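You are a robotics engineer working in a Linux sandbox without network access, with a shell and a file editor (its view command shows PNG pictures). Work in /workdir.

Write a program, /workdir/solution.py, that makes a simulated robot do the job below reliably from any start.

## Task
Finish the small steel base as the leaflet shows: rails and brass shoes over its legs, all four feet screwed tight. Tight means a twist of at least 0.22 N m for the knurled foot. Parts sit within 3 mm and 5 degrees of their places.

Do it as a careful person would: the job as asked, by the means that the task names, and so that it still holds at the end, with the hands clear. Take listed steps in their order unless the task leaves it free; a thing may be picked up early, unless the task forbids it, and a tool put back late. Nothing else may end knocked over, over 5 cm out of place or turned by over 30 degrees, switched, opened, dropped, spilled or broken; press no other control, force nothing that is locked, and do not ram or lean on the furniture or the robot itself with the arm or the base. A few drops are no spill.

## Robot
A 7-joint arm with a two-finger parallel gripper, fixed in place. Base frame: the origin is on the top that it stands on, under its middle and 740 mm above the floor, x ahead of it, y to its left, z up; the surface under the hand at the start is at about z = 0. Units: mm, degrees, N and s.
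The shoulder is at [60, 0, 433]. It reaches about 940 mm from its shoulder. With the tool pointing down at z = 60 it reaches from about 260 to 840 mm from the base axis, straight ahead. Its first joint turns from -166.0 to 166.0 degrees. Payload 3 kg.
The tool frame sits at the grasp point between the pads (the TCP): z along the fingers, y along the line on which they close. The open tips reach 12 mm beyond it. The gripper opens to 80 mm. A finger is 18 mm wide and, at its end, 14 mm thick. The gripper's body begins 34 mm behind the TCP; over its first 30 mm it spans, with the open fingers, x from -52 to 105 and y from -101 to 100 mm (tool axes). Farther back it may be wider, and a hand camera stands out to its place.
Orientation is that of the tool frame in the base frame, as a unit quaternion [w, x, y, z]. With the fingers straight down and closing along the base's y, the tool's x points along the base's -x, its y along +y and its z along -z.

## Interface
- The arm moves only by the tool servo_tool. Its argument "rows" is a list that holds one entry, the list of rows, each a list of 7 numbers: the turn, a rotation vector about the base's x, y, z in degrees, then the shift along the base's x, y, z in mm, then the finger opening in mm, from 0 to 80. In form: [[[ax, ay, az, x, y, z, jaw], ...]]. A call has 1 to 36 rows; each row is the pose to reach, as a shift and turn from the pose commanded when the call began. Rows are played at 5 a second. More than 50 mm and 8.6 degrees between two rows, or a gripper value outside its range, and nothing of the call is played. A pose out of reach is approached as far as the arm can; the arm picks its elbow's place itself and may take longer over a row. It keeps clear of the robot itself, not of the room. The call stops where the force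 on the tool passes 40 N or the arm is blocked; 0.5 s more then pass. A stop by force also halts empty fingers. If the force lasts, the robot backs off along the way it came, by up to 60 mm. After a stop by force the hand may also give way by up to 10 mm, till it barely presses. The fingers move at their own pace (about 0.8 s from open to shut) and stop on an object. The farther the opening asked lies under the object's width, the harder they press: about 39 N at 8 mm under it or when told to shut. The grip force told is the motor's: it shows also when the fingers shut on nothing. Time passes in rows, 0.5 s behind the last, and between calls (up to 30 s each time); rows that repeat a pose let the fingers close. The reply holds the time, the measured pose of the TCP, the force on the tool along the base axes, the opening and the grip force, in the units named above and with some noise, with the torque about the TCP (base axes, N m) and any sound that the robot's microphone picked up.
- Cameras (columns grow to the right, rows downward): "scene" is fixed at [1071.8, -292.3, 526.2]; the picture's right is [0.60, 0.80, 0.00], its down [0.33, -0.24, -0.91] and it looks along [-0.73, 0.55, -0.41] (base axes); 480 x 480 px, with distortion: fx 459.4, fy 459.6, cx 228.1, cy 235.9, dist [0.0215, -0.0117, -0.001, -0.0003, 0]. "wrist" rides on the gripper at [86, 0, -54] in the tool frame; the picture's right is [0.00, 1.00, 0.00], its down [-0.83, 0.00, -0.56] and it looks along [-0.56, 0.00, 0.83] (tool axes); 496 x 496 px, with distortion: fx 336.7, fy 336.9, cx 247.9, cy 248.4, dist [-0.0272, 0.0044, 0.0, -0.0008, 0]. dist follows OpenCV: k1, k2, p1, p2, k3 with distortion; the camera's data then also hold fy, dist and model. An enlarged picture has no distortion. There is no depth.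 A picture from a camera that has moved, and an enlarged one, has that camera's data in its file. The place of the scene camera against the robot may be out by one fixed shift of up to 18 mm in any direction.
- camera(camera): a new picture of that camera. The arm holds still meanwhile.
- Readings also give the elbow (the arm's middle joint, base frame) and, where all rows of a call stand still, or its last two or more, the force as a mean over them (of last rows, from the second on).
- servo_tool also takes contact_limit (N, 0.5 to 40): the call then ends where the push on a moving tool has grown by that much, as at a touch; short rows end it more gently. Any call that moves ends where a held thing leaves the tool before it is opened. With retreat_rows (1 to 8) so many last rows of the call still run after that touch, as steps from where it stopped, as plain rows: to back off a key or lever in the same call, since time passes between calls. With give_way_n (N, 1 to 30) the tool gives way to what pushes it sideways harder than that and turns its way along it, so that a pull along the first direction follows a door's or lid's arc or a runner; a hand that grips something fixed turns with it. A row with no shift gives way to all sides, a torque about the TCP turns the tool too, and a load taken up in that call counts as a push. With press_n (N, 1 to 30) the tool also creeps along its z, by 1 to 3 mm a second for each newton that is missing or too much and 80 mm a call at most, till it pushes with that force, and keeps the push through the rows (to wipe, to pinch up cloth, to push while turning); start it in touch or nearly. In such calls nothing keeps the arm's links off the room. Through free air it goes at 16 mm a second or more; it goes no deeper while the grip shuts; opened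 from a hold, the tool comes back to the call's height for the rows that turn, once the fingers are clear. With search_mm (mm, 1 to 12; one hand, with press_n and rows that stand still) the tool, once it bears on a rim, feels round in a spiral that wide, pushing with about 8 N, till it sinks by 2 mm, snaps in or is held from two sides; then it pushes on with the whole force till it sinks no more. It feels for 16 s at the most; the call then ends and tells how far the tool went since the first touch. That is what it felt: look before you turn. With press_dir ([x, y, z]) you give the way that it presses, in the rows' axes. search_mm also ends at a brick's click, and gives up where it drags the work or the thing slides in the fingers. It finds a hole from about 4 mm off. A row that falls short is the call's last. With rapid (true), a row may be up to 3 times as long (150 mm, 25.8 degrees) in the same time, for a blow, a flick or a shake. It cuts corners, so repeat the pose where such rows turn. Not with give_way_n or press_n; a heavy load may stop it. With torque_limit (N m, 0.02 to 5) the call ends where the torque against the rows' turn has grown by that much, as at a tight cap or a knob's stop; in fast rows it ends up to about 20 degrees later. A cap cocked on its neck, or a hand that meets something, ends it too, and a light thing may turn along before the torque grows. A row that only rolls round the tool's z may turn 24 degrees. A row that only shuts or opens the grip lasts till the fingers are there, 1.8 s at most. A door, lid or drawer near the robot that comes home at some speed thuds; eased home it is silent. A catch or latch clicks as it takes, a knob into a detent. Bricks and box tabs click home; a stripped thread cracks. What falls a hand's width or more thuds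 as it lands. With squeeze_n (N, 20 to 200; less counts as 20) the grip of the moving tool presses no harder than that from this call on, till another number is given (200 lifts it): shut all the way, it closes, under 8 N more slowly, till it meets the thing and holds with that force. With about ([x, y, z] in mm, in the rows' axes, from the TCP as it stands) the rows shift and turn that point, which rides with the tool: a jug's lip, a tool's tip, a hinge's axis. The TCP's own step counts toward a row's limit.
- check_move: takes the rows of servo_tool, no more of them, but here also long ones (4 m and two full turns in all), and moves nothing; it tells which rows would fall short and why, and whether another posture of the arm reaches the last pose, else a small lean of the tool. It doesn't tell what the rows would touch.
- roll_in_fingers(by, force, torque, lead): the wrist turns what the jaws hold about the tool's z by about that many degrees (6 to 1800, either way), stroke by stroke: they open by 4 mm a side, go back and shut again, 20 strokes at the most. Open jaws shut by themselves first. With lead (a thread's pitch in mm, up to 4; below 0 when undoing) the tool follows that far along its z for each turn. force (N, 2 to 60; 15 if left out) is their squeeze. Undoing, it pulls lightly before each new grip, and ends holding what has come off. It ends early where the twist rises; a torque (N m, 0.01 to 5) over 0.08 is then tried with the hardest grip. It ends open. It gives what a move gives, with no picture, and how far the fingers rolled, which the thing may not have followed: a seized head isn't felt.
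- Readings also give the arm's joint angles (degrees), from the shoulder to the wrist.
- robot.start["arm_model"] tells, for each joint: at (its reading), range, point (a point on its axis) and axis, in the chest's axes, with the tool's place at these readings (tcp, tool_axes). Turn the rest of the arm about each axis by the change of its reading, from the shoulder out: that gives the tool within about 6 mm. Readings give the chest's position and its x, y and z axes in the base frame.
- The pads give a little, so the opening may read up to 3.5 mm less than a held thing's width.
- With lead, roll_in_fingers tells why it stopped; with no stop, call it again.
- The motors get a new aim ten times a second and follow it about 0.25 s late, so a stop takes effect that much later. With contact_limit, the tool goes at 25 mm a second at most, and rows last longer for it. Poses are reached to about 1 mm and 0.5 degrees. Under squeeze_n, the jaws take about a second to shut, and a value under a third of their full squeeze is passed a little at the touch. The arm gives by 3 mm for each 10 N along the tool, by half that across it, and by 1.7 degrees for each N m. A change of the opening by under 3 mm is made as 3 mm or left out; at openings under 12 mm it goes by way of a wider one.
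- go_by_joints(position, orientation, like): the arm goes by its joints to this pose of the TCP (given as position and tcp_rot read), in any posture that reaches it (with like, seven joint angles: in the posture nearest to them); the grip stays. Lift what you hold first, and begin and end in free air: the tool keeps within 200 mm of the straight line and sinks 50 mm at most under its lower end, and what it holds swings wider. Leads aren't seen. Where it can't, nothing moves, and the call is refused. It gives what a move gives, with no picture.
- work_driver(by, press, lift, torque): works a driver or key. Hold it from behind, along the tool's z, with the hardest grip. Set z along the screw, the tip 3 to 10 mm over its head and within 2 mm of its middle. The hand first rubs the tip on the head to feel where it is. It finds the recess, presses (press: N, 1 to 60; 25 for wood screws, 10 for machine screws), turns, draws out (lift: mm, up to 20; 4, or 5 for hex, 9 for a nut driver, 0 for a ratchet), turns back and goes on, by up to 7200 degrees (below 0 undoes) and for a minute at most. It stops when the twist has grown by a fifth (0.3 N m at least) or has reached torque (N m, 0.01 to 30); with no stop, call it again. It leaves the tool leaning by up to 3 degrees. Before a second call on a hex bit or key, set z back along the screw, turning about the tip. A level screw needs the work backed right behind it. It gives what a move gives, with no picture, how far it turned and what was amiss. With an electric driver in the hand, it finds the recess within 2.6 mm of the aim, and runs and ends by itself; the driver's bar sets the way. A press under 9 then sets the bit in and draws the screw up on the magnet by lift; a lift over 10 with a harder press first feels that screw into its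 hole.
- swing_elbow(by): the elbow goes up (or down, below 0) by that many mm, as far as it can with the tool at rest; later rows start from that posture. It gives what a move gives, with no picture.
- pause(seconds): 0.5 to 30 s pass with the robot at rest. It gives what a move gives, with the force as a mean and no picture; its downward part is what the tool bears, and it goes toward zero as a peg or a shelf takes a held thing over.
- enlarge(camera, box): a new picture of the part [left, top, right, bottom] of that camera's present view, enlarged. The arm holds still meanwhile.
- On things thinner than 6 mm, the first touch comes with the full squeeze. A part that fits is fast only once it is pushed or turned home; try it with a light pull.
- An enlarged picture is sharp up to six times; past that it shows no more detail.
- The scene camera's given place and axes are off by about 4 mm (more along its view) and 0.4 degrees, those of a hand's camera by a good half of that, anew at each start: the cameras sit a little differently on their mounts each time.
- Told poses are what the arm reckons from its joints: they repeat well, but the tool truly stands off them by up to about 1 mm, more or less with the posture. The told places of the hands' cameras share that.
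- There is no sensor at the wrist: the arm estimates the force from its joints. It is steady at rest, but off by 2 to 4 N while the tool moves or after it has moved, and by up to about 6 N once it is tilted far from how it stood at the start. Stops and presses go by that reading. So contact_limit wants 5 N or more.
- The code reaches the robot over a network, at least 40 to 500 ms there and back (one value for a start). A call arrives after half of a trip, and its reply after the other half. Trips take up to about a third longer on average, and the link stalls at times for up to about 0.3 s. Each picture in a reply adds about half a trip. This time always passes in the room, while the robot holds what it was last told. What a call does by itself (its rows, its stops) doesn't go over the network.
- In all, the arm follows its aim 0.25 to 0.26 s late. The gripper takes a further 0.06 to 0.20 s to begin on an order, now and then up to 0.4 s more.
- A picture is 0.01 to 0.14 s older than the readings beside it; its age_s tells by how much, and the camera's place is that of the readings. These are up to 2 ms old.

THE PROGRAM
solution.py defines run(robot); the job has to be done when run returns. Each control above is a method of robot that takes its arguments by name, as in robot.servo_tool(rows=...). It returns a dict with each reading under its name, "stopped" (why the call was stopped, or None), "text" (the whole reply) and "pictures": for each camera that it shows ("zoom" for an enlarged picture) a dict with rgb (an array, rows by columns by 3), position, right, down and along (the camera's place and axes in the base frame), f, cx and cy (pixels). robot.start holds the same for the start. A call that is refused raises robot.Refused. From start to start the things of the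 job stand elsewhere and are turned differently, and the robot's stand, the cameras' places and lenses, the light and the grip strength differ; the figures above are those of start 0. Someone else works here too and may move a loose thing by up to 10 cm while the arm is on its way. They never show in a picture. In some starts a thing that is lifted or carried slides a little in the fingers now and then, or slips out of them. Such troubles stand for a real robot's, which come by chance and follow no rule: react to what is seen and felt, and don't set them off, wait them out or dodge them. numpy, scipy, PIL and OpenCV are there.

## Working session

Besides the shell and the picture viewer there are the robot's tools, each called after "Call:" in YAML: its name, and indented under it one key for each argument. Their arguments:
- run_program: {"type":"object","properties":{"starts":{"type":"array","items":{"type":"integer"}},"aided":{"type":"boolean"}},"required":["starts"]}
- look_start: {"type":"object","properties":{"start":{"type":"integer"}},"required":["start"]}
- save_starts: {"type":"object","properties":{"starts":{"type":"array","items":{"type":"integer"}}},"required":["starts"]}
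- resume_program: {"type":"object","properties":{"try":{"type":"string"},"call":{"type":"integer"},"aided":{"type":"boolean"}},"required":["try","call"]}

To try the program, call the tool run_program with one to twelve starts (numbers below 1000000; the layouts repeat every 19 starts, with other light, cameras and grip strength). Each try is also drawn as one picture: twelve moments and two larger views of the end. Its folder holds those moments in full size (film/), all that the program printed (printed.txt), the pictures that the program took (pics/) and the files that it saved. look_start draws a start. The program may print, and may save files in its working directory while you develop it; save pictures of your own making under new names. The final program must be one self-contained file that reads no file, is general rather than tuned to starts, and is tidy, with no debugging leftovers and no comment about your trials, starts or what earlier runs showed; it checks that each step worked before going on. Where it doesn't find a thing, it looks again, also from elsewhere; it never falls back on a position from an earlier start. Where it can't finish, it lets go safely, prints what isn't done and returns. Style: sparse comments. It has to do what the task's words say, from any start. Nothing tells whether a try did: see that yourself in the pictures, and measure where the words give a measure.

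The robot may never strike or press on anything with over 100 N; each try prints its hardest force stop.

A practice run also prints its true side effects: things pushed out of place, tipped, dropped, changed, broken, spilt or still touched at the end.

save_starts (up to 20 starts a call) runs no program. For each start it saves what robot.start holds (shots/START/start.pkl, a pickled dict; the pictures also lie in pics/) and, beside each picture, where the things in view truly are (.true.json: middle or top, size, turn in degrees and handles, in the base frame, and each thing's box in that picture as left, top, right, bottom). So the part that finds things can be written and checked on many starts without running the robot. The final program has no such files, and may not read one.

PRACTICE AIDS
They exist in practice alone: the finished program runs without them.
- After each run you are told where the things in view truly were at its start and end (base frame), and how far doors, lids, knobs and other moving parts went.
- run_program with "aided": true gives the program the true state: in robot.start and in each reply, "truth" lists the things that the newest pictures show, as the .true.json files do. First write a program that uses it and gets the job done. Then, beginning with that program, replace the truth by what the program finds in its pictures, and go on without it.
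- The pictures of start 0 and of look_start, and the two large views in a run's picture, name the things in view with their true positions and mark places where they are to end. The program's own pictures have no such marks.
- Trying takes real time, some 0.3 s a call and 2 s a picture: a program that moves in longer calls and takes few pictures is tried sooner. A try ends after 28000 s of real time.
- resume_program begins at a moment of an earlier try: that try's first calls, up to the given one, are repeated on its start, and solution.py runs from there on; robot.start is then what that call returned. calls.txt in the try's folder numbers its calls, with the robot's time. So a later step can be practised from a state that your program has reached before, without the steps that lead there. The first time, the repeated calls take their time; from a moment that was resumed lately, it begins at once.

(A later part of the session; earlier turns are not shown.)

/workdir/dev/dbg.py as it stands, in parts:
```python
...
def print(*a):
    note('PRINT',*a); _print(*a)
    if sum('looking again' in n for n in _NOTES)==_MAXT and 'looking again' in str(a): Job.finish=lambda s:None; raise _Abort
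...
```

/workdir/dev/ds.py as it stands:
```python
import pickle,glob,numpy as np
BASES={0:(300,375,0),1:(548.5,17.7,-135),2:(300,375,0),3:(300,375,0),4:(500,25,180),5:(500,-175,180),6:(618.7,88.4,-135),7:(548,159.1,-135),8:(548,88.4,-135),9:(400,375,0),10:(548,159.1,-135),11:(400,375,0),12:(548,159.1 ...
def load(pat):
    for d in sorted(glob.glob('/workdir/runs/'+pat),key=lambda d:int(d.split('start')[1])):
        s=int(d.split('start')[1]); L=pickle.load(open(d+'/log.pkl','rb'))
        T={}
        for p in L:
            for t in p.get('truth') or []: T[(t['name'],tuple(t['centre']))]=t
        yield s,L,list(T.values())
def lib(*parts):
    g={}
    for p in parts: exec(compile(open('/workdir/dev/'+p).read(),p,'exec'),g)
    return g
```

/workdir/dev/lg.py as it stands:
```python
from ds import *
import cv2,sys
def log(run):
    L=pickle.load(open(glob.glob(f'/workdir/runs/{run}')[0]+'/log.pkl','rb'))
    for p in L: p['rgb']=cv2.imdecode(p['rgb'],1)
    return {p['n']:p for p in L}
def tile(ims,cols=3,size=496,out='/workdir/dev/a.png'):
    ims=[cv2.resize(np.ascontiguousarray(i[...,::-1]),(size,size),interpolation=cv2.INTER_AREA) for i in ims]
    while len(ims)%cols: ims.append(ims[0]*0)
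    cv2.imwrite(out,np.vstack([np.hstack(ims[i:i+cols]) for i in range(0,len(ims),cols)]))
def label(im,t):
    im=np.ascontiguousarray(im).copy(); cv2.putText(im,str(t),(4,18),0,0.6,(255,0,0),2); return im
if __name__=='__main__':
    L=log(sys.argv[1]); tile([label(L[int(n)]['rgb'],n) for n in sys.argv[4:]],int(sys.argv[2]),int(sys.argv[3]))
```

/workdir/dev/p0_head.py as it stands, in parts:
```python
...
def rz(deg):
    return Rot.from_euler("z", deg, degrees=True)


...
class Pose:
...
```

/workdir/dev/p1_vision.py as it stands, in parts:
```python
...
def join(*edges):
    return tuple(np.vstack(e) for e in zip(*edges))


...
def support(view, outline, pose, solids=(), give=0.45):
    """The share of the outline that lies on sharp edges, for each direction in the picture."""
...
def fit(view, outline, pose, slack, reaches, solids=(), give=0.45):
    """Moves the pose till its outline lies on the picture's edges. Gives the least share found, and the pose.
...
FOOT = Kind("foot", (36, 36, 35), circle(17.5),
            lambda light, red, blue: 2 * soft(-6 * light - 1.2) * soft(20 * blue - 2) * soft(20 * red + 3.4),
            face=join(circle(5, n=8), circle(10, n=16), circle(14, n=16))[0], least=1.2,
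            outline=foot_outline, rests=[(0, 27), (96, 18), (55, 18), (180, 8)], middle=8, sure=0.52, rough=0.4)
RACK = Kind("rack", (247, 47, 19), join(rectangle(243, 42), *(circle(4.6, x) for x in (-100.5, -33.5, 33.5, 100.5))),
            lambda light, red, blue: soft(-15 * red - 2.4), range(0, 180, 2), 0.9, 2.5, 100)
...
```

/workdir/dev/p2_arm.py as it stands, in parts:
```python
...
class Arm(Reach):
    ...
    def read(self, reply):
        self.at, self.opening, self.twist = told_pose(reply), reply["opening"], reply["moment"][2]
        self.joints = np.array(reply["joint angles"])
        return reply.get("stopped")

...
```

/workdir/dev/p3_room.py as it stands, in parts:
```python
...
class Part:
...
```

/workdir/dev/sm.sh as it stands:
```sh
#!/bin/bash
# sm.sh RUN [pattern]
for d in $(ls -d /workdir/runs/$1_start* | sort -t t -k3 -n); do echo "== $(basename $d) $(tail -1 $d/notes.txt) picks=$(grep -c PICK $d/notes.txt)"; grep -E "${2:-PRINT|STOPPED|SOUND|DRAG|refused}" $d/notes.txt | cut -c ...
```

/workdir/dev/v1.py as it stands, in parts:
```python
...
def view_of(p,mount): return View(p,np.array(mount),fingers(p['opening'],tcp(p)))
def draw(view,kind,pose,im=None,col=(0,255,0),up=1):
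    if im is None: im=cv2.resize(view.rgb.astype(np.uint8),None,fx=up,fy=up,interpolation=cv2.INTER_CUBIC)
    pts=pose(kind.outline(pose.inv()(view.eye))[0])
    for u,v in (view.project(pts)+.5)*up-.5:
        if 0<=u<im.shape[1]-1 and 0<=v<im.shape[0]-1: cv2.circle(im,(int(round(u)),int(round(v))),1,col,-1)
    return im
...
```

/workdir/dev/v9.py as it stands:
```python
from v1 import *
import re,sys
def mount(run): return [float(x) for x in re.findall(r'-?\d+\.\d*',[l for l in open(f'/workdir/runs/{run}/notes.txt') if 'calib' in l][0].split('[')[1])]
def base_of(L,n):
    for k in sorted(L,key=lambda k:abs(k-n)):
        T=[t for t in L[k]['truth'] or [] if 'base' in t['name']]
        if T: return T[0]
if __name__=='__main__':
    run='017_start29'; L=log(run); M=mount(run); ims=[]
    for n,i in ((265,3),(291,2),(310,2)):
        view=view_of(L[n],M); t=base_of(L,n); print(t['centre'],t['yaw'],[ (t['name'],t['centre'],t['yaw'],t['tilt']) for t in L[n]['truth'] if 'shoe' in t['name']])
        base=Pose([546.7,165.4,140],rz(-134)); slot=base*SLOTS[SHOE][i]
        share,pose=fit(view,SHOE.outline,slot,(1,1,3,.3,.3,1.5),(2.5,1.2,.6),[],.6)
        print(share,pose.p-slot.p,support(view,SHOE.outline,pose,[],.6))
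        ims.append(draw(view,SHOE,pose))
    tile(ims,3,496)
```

View /workdir/runs/023_start82/film.png

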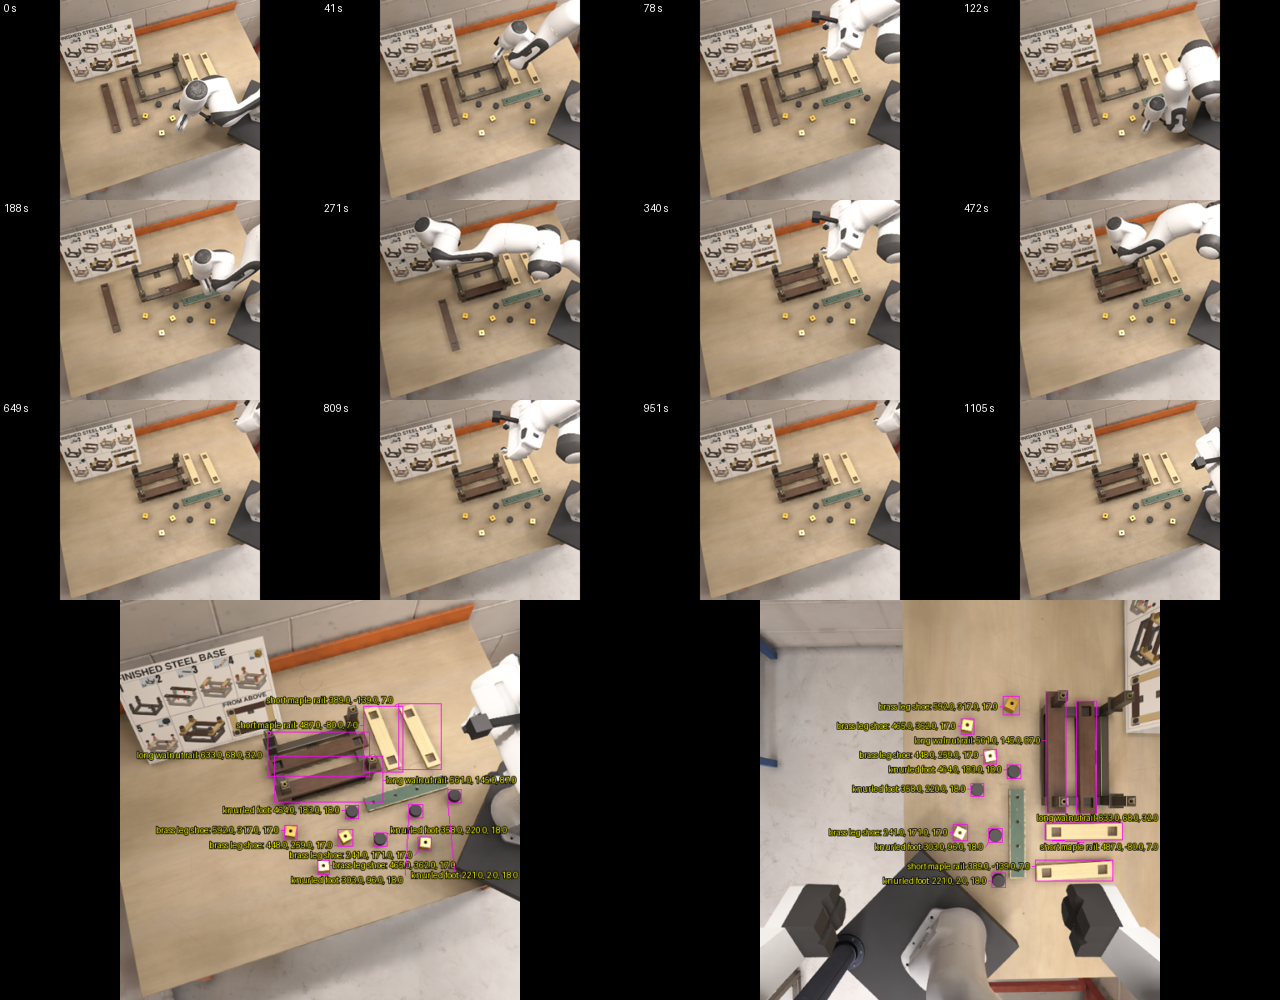

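```bash
cd /workdir/dev
cat > sl.py <<'E'
import glob,re,sys,numpy as np
from ds import *
for d in sorted(glob.glob('/workdir/runs/02[1-9]_start*')):
    try: N=open(d+'/notes.txt').read().split('\n'); S={l.split()[0]:l for l in open(d+'/spy.txt').read().split('\n') if l}
    except OSError: continue
    s=int(d.split('start')[1]); b=BASES[s%19]; last=None; npick=0
    for l in N:
        if 'PICK' in l: last=l; npick+=1; stage='lift'
        if ' grip ' in l and 'PICK' not in l and last and stage=='lift': stage='to sight'
        if 'SLOT' in l: stage='to over'
        if ' over ' in l: stage='sink'
        if 'SET DOWN' in l: stage='setdown'
        if 'STOPPED' in l and 'left the tool' in l:
            p=np.array(eval(re.search(r'position: (\[.*?\])',S[l.split()[0]]).group(1))); a=np.radians(b[2]); q=p[:2]-b[:2]
            print(d[14:],npick,' '.join(last.split()[4:6]),stage,'at',np.round([q[0]*np.cos(a)+q[1]*np.sin(a),-q[0]*np.sin(a)+q[1]*np.cos(a),p[2]]))
E
python3 sl.py; ./sm.sh 023 "PRINT|STOPPED|SOUND|refused|swing off" 130 | grep -v "no way was found" | grep -v "no loose long" | head -70
```

```text
021_start38 13 foot [312. sink at [-122.  -83.  158.]
021_start47 2 long walnut lift at [-320.  -45.   49.]
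021_start52 10 brass shoe lift at [ -65. -177.   96.]
021_start54 6 brass shoe to sight at [ -40. -184.  215.]
022_start60 9 brass shoe lift at [  81. -261.  117.]
022_start63 11 brass shoe lift at [-141. -180.  113.]
022_start63 14 brass shoe lift at [-151. -147.  116.]
022_start64 5 long walnut lift at [-234. -140.   66.]
022_start65 10 brass shoe lift at [-198. -366.   81.]
022_start74 9 brass shoe lift at [  89. -273.   97.]
023_start81 9 brass shoe lift at [ -83. -316.  116.]
023_start82 4 long walnut to sight at [ 63.  21. 192.]
023_start92 6 short maple lift at [201. 138.  69.]
023_start92 9 brass shoe to sight at [-199.   18.  215.]
023_start93 8 brass shoe lift at [ 136. -257.   74.]
== 023_start76 763 t=1353 c=104 real 2044 picks=15
160 t=341 PRINT the long walnut rail isn't where it was; looking again
== 023_start78 656 t=1286 c=148 real 2021 picks=15
136 t=287 PRINT the long walnut rail isn't where it was; looking again
== 023_start80 878 t=1727 c=93 real 2608 picks=19
878 t=1727 PRINT The base is finished.
== 023_start81 841 t=1542 c=79 real 2506 picks=18
254 t=530 STOPPED stopped in row 9: the held thing left the tool; the commanded pose is now the measured one
254 t=530 PRINT the arm was stopped: stopped in row 9: the held thing left the tool; looking again
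841 t=1542 PRINT The base is finished.
== 023_start82 566 t=1104 c=268 real 1289 picks=8
143 t=303 STOPPED stopped in row 7: the held thing left the tool; the commanded pose is now the measured one
143 t=303 SOUND [('heard', 'thud')]
143 t=303 PRINT the arm was stopped: stopped in row 7: the held thing left the tool; looking again
247 t=492 PRINT the long walnut rail isn't where it was; looking again
294 t=585 PRINT the long walnut rail isn't where it was; looking again
399 t=787 PRINT the long walnut rail isn't where it was; looking again
449 t=883 PRINT the long walnut rail isn't where it was; looking again
== 023_start83 887 t=1681 c=137 real 2464 picks=21
732 t=1412 PRINT the foot can't be fitted as it lies in the fingers; looking again
887 t=1681 PRINT The base is finished.
== 023_start85 775 t=1333 c=96 real 2109 picks=15
== 023_start87 590 t=1183 c=120 real 1767 picks=12
== 023_start91 822 t=1717 c=91 real 2629 picks=16
146 t=339 PRINT the fingers met something on the way to the long walnut rail; looking again
822 t=1717 PRINT The base is finished.
== 023_start92 1020 t=2032 c=139 real 3071 picks=21
191 t=394 STOPPED stopped in row 5: the held thing left the tool; the commanded pose is now the measured one
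191 t=394 PRINT the arm was stopped: stopped in row 5: the held thing left the tool; looking again
271 t=560 STOPPED stopped in row 27: the held thing left the tool; the commanded pose is now the measured one
271 t=560 SOUND [('heard', 'thud')]
271 t=560 PRINT the arm was stopped: stopped in row 27: the held thing left the tool; looking again
445 t=962 PRINT the brass shoe didn't go onto its leg; looking again
1020 t=2032 PRINT The base is finished.
== 023_start93 823 t=1390 c=63 real 2154 picks=16
232 t=448 STOPPED stopped in row 5: the held thing left the tool; the commanded pose is now the measured one
232 t=448 PRINT the arm was stopped: stopped in row 5: the held thing left the tool; looking again
727 t=1259 swing off [ -1.  -1.  15. 141.   0.  40. -38.] [ 14.  -1.   0. 141.   0.  40. -39.]
823 t=1390 PRINT The base is finished.
== 023_start94 829 t=1860 c=76 real 2741 picks=17
829 t=1860 PRINT The base is finished.
```

```bash
cd /workdir/dev; cat nt.sh; ./nt.sh 023_start83 700 760 170 | grep -v " spot "; echo; ./nt.sh 023_start92 395 480 170 | grep -v " spot "
```

```text
#!/bin/bash
# nt.sh RUN_startN a b : notes between call numbers
awk -v a=$2 -v b=$3 '$1>=a && $1<=b' /workdir/runs/$1/notes.txt | sed 's/ c=[0-9]*//; s/array(//g' | grep -v " stroke " | cut -c1-${4:-150}
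706 t=1330 identify foot [0.24 0.79 0.49 0.29 0.47 0.19 0.22 0.3 ] [265. 274.  18.] 96
706 t=1330 PICK foot [265. 274.  18.] 96 grip [-0.  0. -8.] tilt 33 jaw 50 lifts 2
711 t=1354 locate foot 0.91 [-1.4 -0.9  0.4]
713 t=1363 shut 35.1
715 t=1366 grip 0.86 [-0.63  0.16  0.96] 1.4
715 t=1366 SET DOWN 96 [263. 323.  20.]
725 t=1393 identify foot [0.36 0.73 0.3  0.41 0.76 0.3  0.31 0.4 ] [265. 326.  18.] 57
725 t=1393 PICK foot [265. 326.  18.] 57 grip [-0. -0. -8.] tilt 7 jaw 50 lifts 2
728 t=1401 locate foot 0.66 [ 0.7  0.4 -0.6]
730 t=1410 shut 34.2
732 t=1412 grip 0.83 [ 1.13 -0.37 -0.28] 31.1
732 t=1412 PRINT the foot can't be fitted as it lies in the fingers; looking again
734 t=1420 SET DOWN 96 [265. 352.  19.]
744 t=1443 fit_rails 0.88 [547.13 159.57 140.  ] -135.4
747 t=1446 identify foot [0.33 0.73 0.39 0.28 0.19 0.74 0.23 0.34] [268. 354.  18.] 54
747 t=1446 PICK foot [268. 354.  18.] 54 grip [-0.  0. -8.] tilt 49 jaw 50 lifts 2
752 t=1456 locate foot 0.47 [-0.1 -2.6 -0.7]
753 t=1456 identify foot [0.29 0.86 0.36 0.45 0.23 0.42 0.38 0.32] [266. 353.  18.] 97
753 t=1456 PICK foot [266. 353.  18.] 97 grip [ 0.  0. -8.] tilt 49 jaw 50 lifts 2
756 t=1460 locate foot 0.9 [ 0.3  0.1 -0.1]
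758 t=1469 shut 33.9
760 t=1472 grip 0.87 [ 0.01 -0.71  1.02] 0.8

395 t=842 shut 30.0
397 t=845 grip 0.96 [0.49 0.43 0.43] 2.2
401 t=856 SLOT 2 0 [[-0.2, -0.5,  0.8])]
403 t=859 grip 0.89 [ 0.29  0.13 -0.04] 0.2
404 t=861 over [ 0.29  0.16 37.12] 0.21
405 t=864 sink 29.7 [ 0.1  -0.06]
406 t=865 sink 29.7 [ 0.3  -0.26]
408 t=874 sink 29.8 [-0.1  -0.46]
409 t=876 sink 29.7 [ 0.2  -0.36]
411 t=885 sink 29.6 [ 0.5  -0.56]
413 t=888 grip 0.95 [-0.11  0.03 -0.07] 0.3
417 t=892 SLOT 2 0 [[-0.2,  0.7, -0.6])]
419 t=895 grip 0.94 [0.03 0.01 0.06] 0.5
420 t=898 over [ 0.48  0.43 37.2 ] -0.13
421 t=900 sink 30.5 [ 0.58 -0.71]
422 t=902 sink 30.5 [ 0.38 -0.71]
424 t=910 sink 30.5 [ 0.28 -0.51]
425 t=912 sink 30.4 [ 0.68 -0.91]
427 t=921 sink 30.4 [-0.02 -0.61]
429 t=924 grip 0.96 [-0.08  0.04 -0.09] 0.2
433 t=930 SLOT 2 0 [[ 0.2, -0.4,  0.3])]
435 t=932 grip 0.98 [-0.05  0.02  0.  ] 0.3
436 t=936 over [-0.07 -0.26 37.19] 0.17
437 t=938 sink 29.9 [ 0.31 -0.19]
438 t=939 sink 29.9 [ 0.31 -0.19]
440 t=948 sink 30.0 [ 0.41 -0.49]
441 t=950 sink 29.9 [ 0.51 -0.69]
443 t=959 sink 29.8 [ 0.31 -0.59]
445 t=962 grip 0.95 [ 0.18  0.04 -0.4 ] 1.6
445 t=962 PRINT the brass shoe didn't go onto its leg; looking again
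447 t=967 SET DOWN 90 [ 544. -336.   18.]
455 t=993 fit_rails 0.93 [ 297.34 -405.55  140.  ] 135.1
458 t=997 identify brass shoe [0.21 0.68 0.68 0.41 0.39] [ 543. -335.   15.] 90
459 t=997 identify foot [0.99 0.44 0.5  0.42 0.91 0.91 0.91 0.48] [328. -10.  27.] 1
460 t=997 identify foot [0.24 0.81 0.05 0.44 0.61 0.21 0.46 0.34] [ 314. -103.   18.] 96
460 t=997 PICK brass shoe [ 543. -335.   15.] 90 grip [ -3.   0. -17.] tilt 49 jaw 44 lifts 2
463 t=1036 locate brass shoe 0.99 [ 0.7 -1.3 -0.5]
465 t=1046 shut 30.0
467 t=1049 grip 0.98 [1.41 0.27 1.2 ] 2.0
467 t=1049 SET DOWN 90 [ 593. -334.   19.]
477 t=1075 identify brass shoe [0.34 0.73 0.73 0.32 0.35] [ 591. -332.   15.] 90
478 t=1075 identify foot [0.99 0.48 0.45 0.4  0.91 0.91 0.91 0.48] [327. -10.  27.] 1
479 t=1075 identify foot [0.21 0.77 0.12 0.42 0.62 0.27 0.18 0.29] [ 314. -103.   18.] 96
479 t=1075 PICK brass shoe [ 591. -332.   15.] 90 grip [ -3.   0. -17.] tilt 42 jaw 44 lifts 2
```

```bash
cd /workdir/dev; ./nt.sh 023_start92 265 397 170 | grep -E "PICK|SET DOWN|identify brass|locate|shut|grip |PRINT|height"; echo ...;  ./nt.sh 023_start92 480 560 170 | grep -E "PICK|SET DOWN|identify brass|locate|shut|grip |PRINT|height|sink|over"; cat ml.py; python3 ml.py 3 400 023_92:393,397,403,413,463,467
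```

```text
266 t=542 locate brass shoe 0.95 [-0.3 -0.1 -0.6]
268 t=551 shut 30.0
270 t=554 grip 0.98 [-0.16 -0.08 -0.58] 0.3
271 t=560 PRINT the arm was stopped: stopped in row 27: the held thing left the tool; looking again
282 t=577 identify brass shoe [0.34 0.71 0.71 0.71 0.29] [ 485. -545.   15.] 90
284 t=577 PICK brass shoe [ 557. -217.   16.] 0 grip [-0. -0. -8.] tilt 0 jaw 44 lifts 2
289 t=590 locate brass shoe 0.97 [-1.  -0.2 -0.7]
291 t=599 shut 30.0
293 t=602 grip 0.99 [-0.39 -0.02 -0.57] 0.7
299 t=615 grip 0.99 [ 0.17  0.02 -0.07] 0.3
302 t=622 grip 0.99 [ 0.19 -0.01 -0.1 ] 0.2
305 t=627 height brass shoe 1 0.98 1.0 [-0.22 -0.55 -1.12]
305 t=627 PICK brass shoe [ 446. -227.   17.] 0 grip [ 0.  0. -8.] tilt 0 jaw 44 lifts 2
310 t=635 locate brass shoe 0.99 [ 0.3 -0.6 -1.5]
312 t=644 shut 30.0
314 t=647 grip 0.99 [-0.44  0.92 -0.29] 0.2
321 t=664 grip 0.99 [ 0.07  0.01 -0.02] 0.1
324 t=670 grip 0.99 [-0.04 -0.01  0.08] 0.3
327 t=676 height brass shoe 0 0.99 1.0 [-0.    0.05 -1.27]
327 t=676 PICK brass shoe [ 527. -329.   16.] 0 grip [ 0.  0. -8.] tilt 0 jaw 44 lifts 2
332 t=684 locate brass shoe 0.98 [ 0.2 -0.9 -0.5]
334 t=693 shut 30.0
336 t=696 grip 0.99 [ 1.31  0.36 -0.12] 0.0
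342 t=708 grip 0.99 [-0.   -0.02  0.02] 0.4
345 t=715 grip 0.99 [ 0.5   0.1  -0.23] 1.3
348 t=721 height brass shoe 3 0.99 1.0 [ 0.08 -0.32 -0.98]
348 t=721 PICK brass shoe [ 485. -545.   15.] 90 grip [  0.   0. -17.] tilt 0 jaw 59 lifts 2
353 t=737 locate brass shoe 0.72 [ 0.4 -0.6 -1.2]
355 t=746 shut 44.8
356 t=748 SET DOWN 90 [ 610. -395.   16.]
364 t=770 identify brass shoe [ 0.1   0.68  0.68 -0.05  0.16] [ 609. -395.   15.] 90
366 t=770 PICK brass shoe [ 609. -395.   15.] 90 grip [ -3.   0. -17.] tilt 33 jaw 44 lifts 2
371 t=784 locate brass shoe 0.81 [ 0.4 -1.3 -1.4]
373 t=794 shut 30.0
375 t=796 grip 0.96 [ 0.49  0.16 -0.45] 0.8
375 t=796 SET DOWN 90 [ 609. -370.   18.]
385 t=819 identify brass shoe [0.41 0.67 0.67 0.26 0.38] [ 608. -368.   15.] 90
388 t=819 PICK brass shoe [ 608. -368.   15.] 90 grip [ -2.   0. -17.] tilt 49 jaw 44 lifts 2
393 t=832 locate brass shoe 0.86 [ 1.1 -1.5 -0.8]
395 t=842 shut 30.0
397 t=845 grip 0.96 [0.49 0.43 0.43] 2.2
...
484 t=1089 locate brass shoe 0.97 [ 1.1  0.3 -1.4]
486 t=1099 shut 30.0
488 t=1102 grip 0.98 [-0.38  0.41  0.04] 0.9
495 t=1120 grip 0.98 [ 0.91 -0.2  -0.21] 1.6
496 t=1123 over [-0.2  -0.39 36.78] 0.19
497 t=1125 sink 26.1 [ 0.93 -0.88]
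498 t=1126 sink 25.8 [ 0.93 -0.88]
500 t=1137 sink 1.4 [0.93 0.12]
501 t=1137 grip 0.89 [-0.1   0.12 -0.01] 3.4
504 t=1142 height brass shoe 2 0.99 1.0 [0.57 0.87 0.13]
504 t=1142 PICK foot [350. -94.  27.] 3 grip [-0.  0. -5.] tilt 0 jaw 50 lifts 2
509 t=1154 locate foot 0.7 [-0.4  0.4 -0.6]
509 t=1154 locate foot 0.98 [ 0.1 -0.4 -1.3]
511 t=1163 shut 34.4
513 t=1166 grip 0.97 [-0.38  0.26  0.07] 1.5
519 t=1180 grip 0.97 [0.11 0.23 0.7 ] 1.9
520 t=1183 over [-0.21  0.19 20.23] 0.06
521 t=1185 sink 0.8 [0.07 0.46]
522 t=1185 grip 0.95 [-0.15 -0.02  0.1 ] 0.4
# ml.py cols size RUN_startN:n ... pictures from several logs
from lg import *
ims=[]; cache={}
for a in sys.argv[3:]:
    r,n=a.split(':'); L=cache.get(r) or cache.setdefault(r,log(r.replace('_','_start')))
    for k in n.split(','): k=min(L,key=lambda j:abs(j-int(k))); ims.append(label(L[k]['rgb'],r[4:]+':'+str(k)))
tile(ims,int(sys.argv[1]),int(sys.argv[2]))
```

View /workdir/dev/a.png

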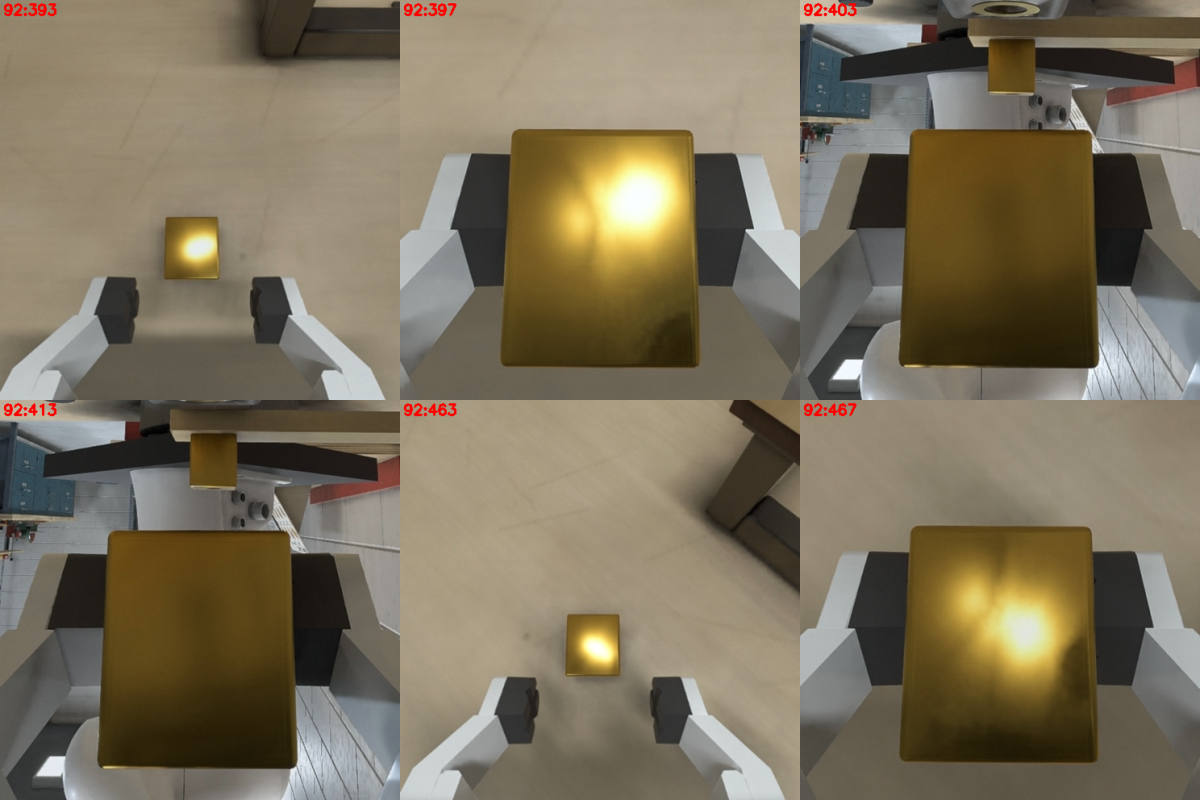

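```bash
cd /workdir/dev; cat lg.py ds.py ed.py; grep -h calib ../runs/023_start{76,78,85,87}/notes.txt; cat v19.py | head -30
```

```text
from ds import *
import cv2,sys
def log(run):
    L=pickle.load(open(glob.glob(f'/workdir/runs/{run}')[0]+'/log.pkl','rb'))
    for p in L: p['rgb']=cv2.imdecode(p['rgb'],1)
    return {p['n']:p for p in L}
def tile(ims,cols=3,size=496,out='/workdir/dev/a.png'):
    ims=[cv2.resize(np.ascontiguousarray(i[...,::-1]),(size,size),interpolation=cv2.INTER_AREA) for i in ims]
    while len(ims)%cols: ims.append(ims[0]*0)
    cv2.imwrite(out,np.vstack([np.hstack(ims[i:i+cols]) for i in range(0,len(ims),cols)]))
def label(im,t):
    im=np.ascontiguousarray(im).copy(); cv2.putText(im,str(t),(4,18),0,0.6,(255,0,0),2); return im
if __name__=='__main__':
    L=log(sys.argv[1]); tile([label(L[int(n)]['rgb'],n) for n in sys.argv[4:]],int(sys.argv[2]),int(sys.argv[3]))
import pickle,glob,numpy as np
BASES={0:(300,375,0),1:(548.5,17.7,-135),2:(300,375,0),3:(300,375,0),4:(500,25,180),5:(500,-175,180),6:(618.7,88.4,-135),7:(548,159.1,-135),8:(548,88.4,-135),9:(400,375,0),10:(548,159.1,-135),11:(400,375,0),12:(548,159.1,-135),13:(500,-175,180),14:(548,159.1,-135),15:(400,375,0),16:(300.5,-406.6,135),17:(618.7,88.4,-135),18:(548,159.1,-135)}
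def load(pat):
    for d in sorted(glob.glob('/workdir/runs/'+pat),key=lambda d:int(d.split('start')[1])):
        s=int(d.split('start')[1]); L=pickle.load(open(d+'/log.pkl','rb'))
        T={}
        for p in L:
            for t in p.get('truth') or []: T[(t['name'],tuple(t['centre']))]=t
        yield s,L,list(T.values())
def lib(*parts):
    g={}
    for p in parts: exec(compile(open('/workdir/dev/'+p).read(),p,'exec'),g)
    return g
def sub(f,a,b,n=1):
    s=open('/workdir/dev/'+f).read(); assert s.count(a)>=1,(f,a); open('/workdir/dev/'+f,'w').write(s.replace(a,b) if n==0 else s.replace(a,b,n))
def cut(f,a,b,new):
    s=open('/workdir/dev/'+f).read(); i=s.index(a); j=s.index(b,i) if b else len(s); open('/workdir/dev/'+f,'w').write(s[:i]+new+s[j:])
35 t=50 c=4 calib 9 [-0.18  0.07  0.05  1.63 -1.02 -3.13]
32 t=47 c=3 calib 9 [-0.14  0.06 -0.05 -0.77 -1.01 -2.99]
32 t=47 c=3 calib 9 [-0.01 -0.23  0.22 -0.17  1.08 -2.67]
38 t=58 c=4 calib 9 [ 0.26  0.24 -0.15 -1.09 -1.9   1.57]
from v9 import *
for d in sorted(glob.glob('/workdir/runs/021_*')):
    r=d.split('/')[-1]; N=open(d+'/notes.txt').read().split('\n')
    L=log(r); M=mount(r); b=BASES[int(r[-2:])%19]; base=Pose([b[0],b[1],140],rz(b[2])); rack=base*Pose([212,-165,-121])
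    n0=[int(l.split()[0]) for l in N if 'identify' in l][0]; n=max(k for k in L if k<n0 and L[k]['tag']=='wide')
    view=view_of(L[n],M); room=Room(None); room.base=base; c=view.ground(0)
    near=Plan(view,c,330,3,room.solids()+view.fingers); wood=np.median(tones(near.rgb)[near.seen],axis=0)
    P=Plan(view,c+UP*19,520,RACK.step,room.solids()+view.fingers).peaks(RACK,wood); out=[]
    for p in P[:2]:
        room.rack=p; room.fit_rack(view); out+=[(rack.inv()(q.p)[:2].round(1),round(wrap(q.yaw-rack.yaw,180),1)) for q in (p,room.rack)]
    print(r[-2:],out)
```

```bash
cd /workdir/dev; cat v9.py | head -40
```

```text
from v1 import *
import re,sys
def mount(run): return [float(x) for x in re.findall(r'-?\d+\.\d*',[l for l in open(f'/workdir/runs/{run}/notes.txt') if 'calib' in l][0].split('[')[1])]
def base_of(L,n):
    for k in sorted(L,key=lambda k:abs(k-n)):
        T=[t for t in L[k]['truth'] or [] if 'base' in t['name']]
        if T: return T[0]
if __name__=='__main__':
    run='017_start29'; L=log(run); M=mount(run); ims=[]
    for n,i in ((265,3),(291,2),(310,2)):
        view=view_of(L[n],M); t=base_of(L,n); print(t['centre'],t['yaw'],[ (t['name'],t['centre'],t['yaw'],t['tilt']) for t in L[n]['truth'] if 'shoe' in t['name']])
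        base=Pose([546.7,165.4,140],rz(-134)); slot=base*SLOTS[SHOE][i]
        share,pose=fit(view,SHOE.outline,slot,(1,1,3,.3,.3,1.5),(2.5,1.2,.6),[],.6)
        print(share,pose.p-slot.p,support(view,SHOE.outline,pose,[],.6))
        ims.append(draw(view,SHOE,pose))
    tile(ims,3,496)
```

```bash
cd /workdir/dev; cat v1.py | head -30; cat > t.py <<'E'
from v9 import *
ims=[]
for run,n,xy,s in (('023_start76',57,(617,210),0),('023_start87',60,(581,210),11),('023_start78',53,(549,210),2)):
    L=log(run); view=view_of(L[n],mount(run)); b=BASES[s]; base=Pose([b[0],b[1],140],rz(b[2])); rack=base*Pose([213,-166,-121])
    solids=Part(RACK,rack).solids()
    start=Pose([*xy,39.5])
    share,pose=fit(view,FOOT.outline,start,(3,3,.8,4,4,0),(2.5,1.2,.7),solids,.9)
    print(share,pose.p,support(view,FOOT.outline,pose,solids,.9))
    ims+=[L[n]['rgb'],draw(view,FOOT,pose)]
tile(ims,2,420)
E
python3 t.py
```

```text
from lg import *
g=lib('p0_head.py','p1_vision.py','p2_arm.py','p3_room.py','p4_plan.py','p5_job.py'); g['note']=lambda *a:None; globals().update(g)
np.set_printoptions(suppress=True,linewidth=200,precision=2)
def tcp(p): w,x,y,z=p['quat']; return Pose(p['tcp'],Rot.from_quat([x,y,z,w]))
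def view_of(p,mount): return View(p,np.array(mount),fingers(p['opening'],tcp(p)))
def draw(view,kind,pose,im=None,col=(0,255,0),up=1):
    if im is None: im=cv2.resize(view.rgb.astype(np.uint8),None,fx=up,fy=up,interpolation=cv2.INTER_CUBIC)
    pts=pose(kind.outline(pose.inv()(view.eye))[0])
    for u,v in (view.project(pts)+.5)*up-.5:
        if 0<=u<im.shape[1]-1 and 0<=v<im.shape[0]-1: cv2.circle(im,(int(round(u)),int(round(v))),1,col,-1)
    return im
def crop(im,c,h):
    u,v=np.clip(c,h,im.shape[0]-h).astype(int); return im[v-h:v+h,u-h:u+h]
if __name__=='__main__':
    L=log('015_start4'); M=[-0.07,-0.21,0.05,0.62,-1.33,-4.63]; ims=[]
    for n,xy,yaw in ((54,(508,173),-153),(55,(567,165),-125),(66,(567,165),-125)):
        view=view_of(L[n],M); kind=SHOE; mid=np.array([*xy,17.3]); plan=Plan(view,mid,55,1.0)
        for tilt,height in kind.rests:
            yaws=range(0,360,15) if 0<tilt<180 else range(0,90,10)
            sc,start=max((plan.align(kind,kind.lying(mid,y,tilt,height),16) for y in yaws),key=lambda a:a[0])
            upward=np.abs(start.R.inv().apply(UP))
            found,share=fit([view],kind.outline,start,(*(3-2*upward),*(4*upward)),(2.5,1.2,.7))
            ims.append(label(crop(draw(view,kind,found,up=4),view.project(mid)*4,280),f'{n} {tilt} {sc:.2f} {share:.2f}'))
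    tile(ims,3,400)
0.6193809715852358 [616.05 209.83  39.56] [0.62 0.66 0.72 0.77 0.79 0.76 0.7  0.63]
0.6901826089581545 [580.64 209.21  39.44] [0.69 0.74 0.84 0.91 0.93 0.87 0.78 0.71]
0.7205682685848814 [549.   209.31  39.55] [0.72 0.75 0.82 0.89 0.92 0.89 0.82 0.75]
```

View /workdir/dev/a.png

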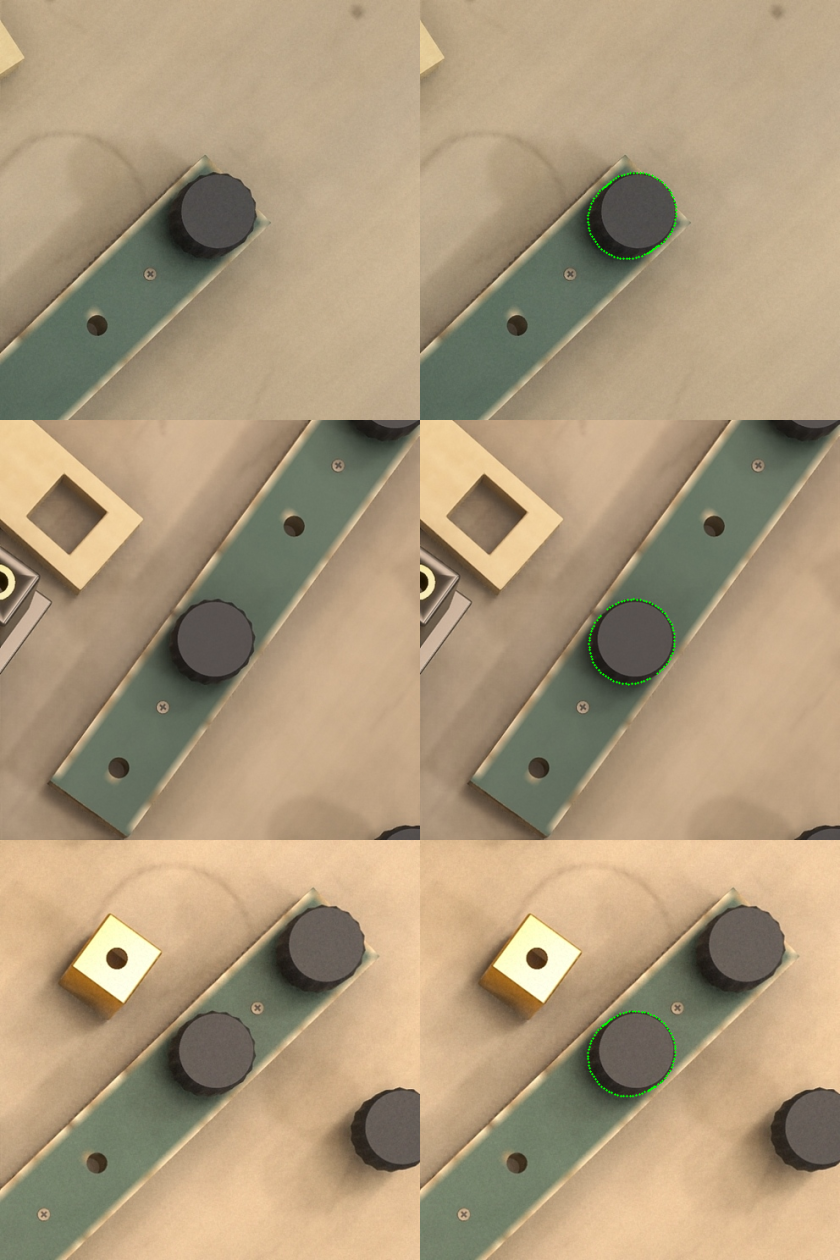

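```bash
cd /workdir/dev; for d in ../runs/02[123]_start*; do grep -A4 -E "PICK foot .* 3[012]\.\] " $d/notes.txt | grep -E "locate foot" | awk -v d=${d: -11} '{printf "%s:%s ", d, $6}'; done; echo; for d in ../runs/02[23]_start*; do grep -E "locate foot" $d/notes.txt | awk '{print $6}'; done | sort -n | head -12 | tr '\n' ' '; echo; for d in ../runs/02[23]_start*; do grep -E " sink " $d/notes.txt | wc -l; done | tr '\n' ' '; echo; grep -h SLOT ../runs/02[23]_start*/notes.txt | sed 's/.*\[array(\[//; s/\]).*//' | tr -d ',' | awk '{d=sqrt($1*$1+$2*$2); print d}' | sort -n | awk '{a[NR]=$1} END{print a[int(NR*.5)],a[int(NR*.9)],a[int(NR*.99)],a[NR]}'
```

```text
021_start38:0.87 021_start41:0.83 021_start45:0.56 021_start45:0.53 021_start45:0.46 021_start47:0.72 021_start52:0.86 022_start58:0.81 022_start67:0.76 022_start69:0.77 022_start71:0.69 023_start91:0.6 
0.0 0.04 0.16 0.23 0.25 0.32 0.34 0.44 0.47 0.52 0.6 0.65 
15 17 10 26 13 15 13 19 14 16 17 14 17 18 21 16 2 20 23 17 23 34 22 20 
0.412311 1.26491 2.05913 3.78021
```

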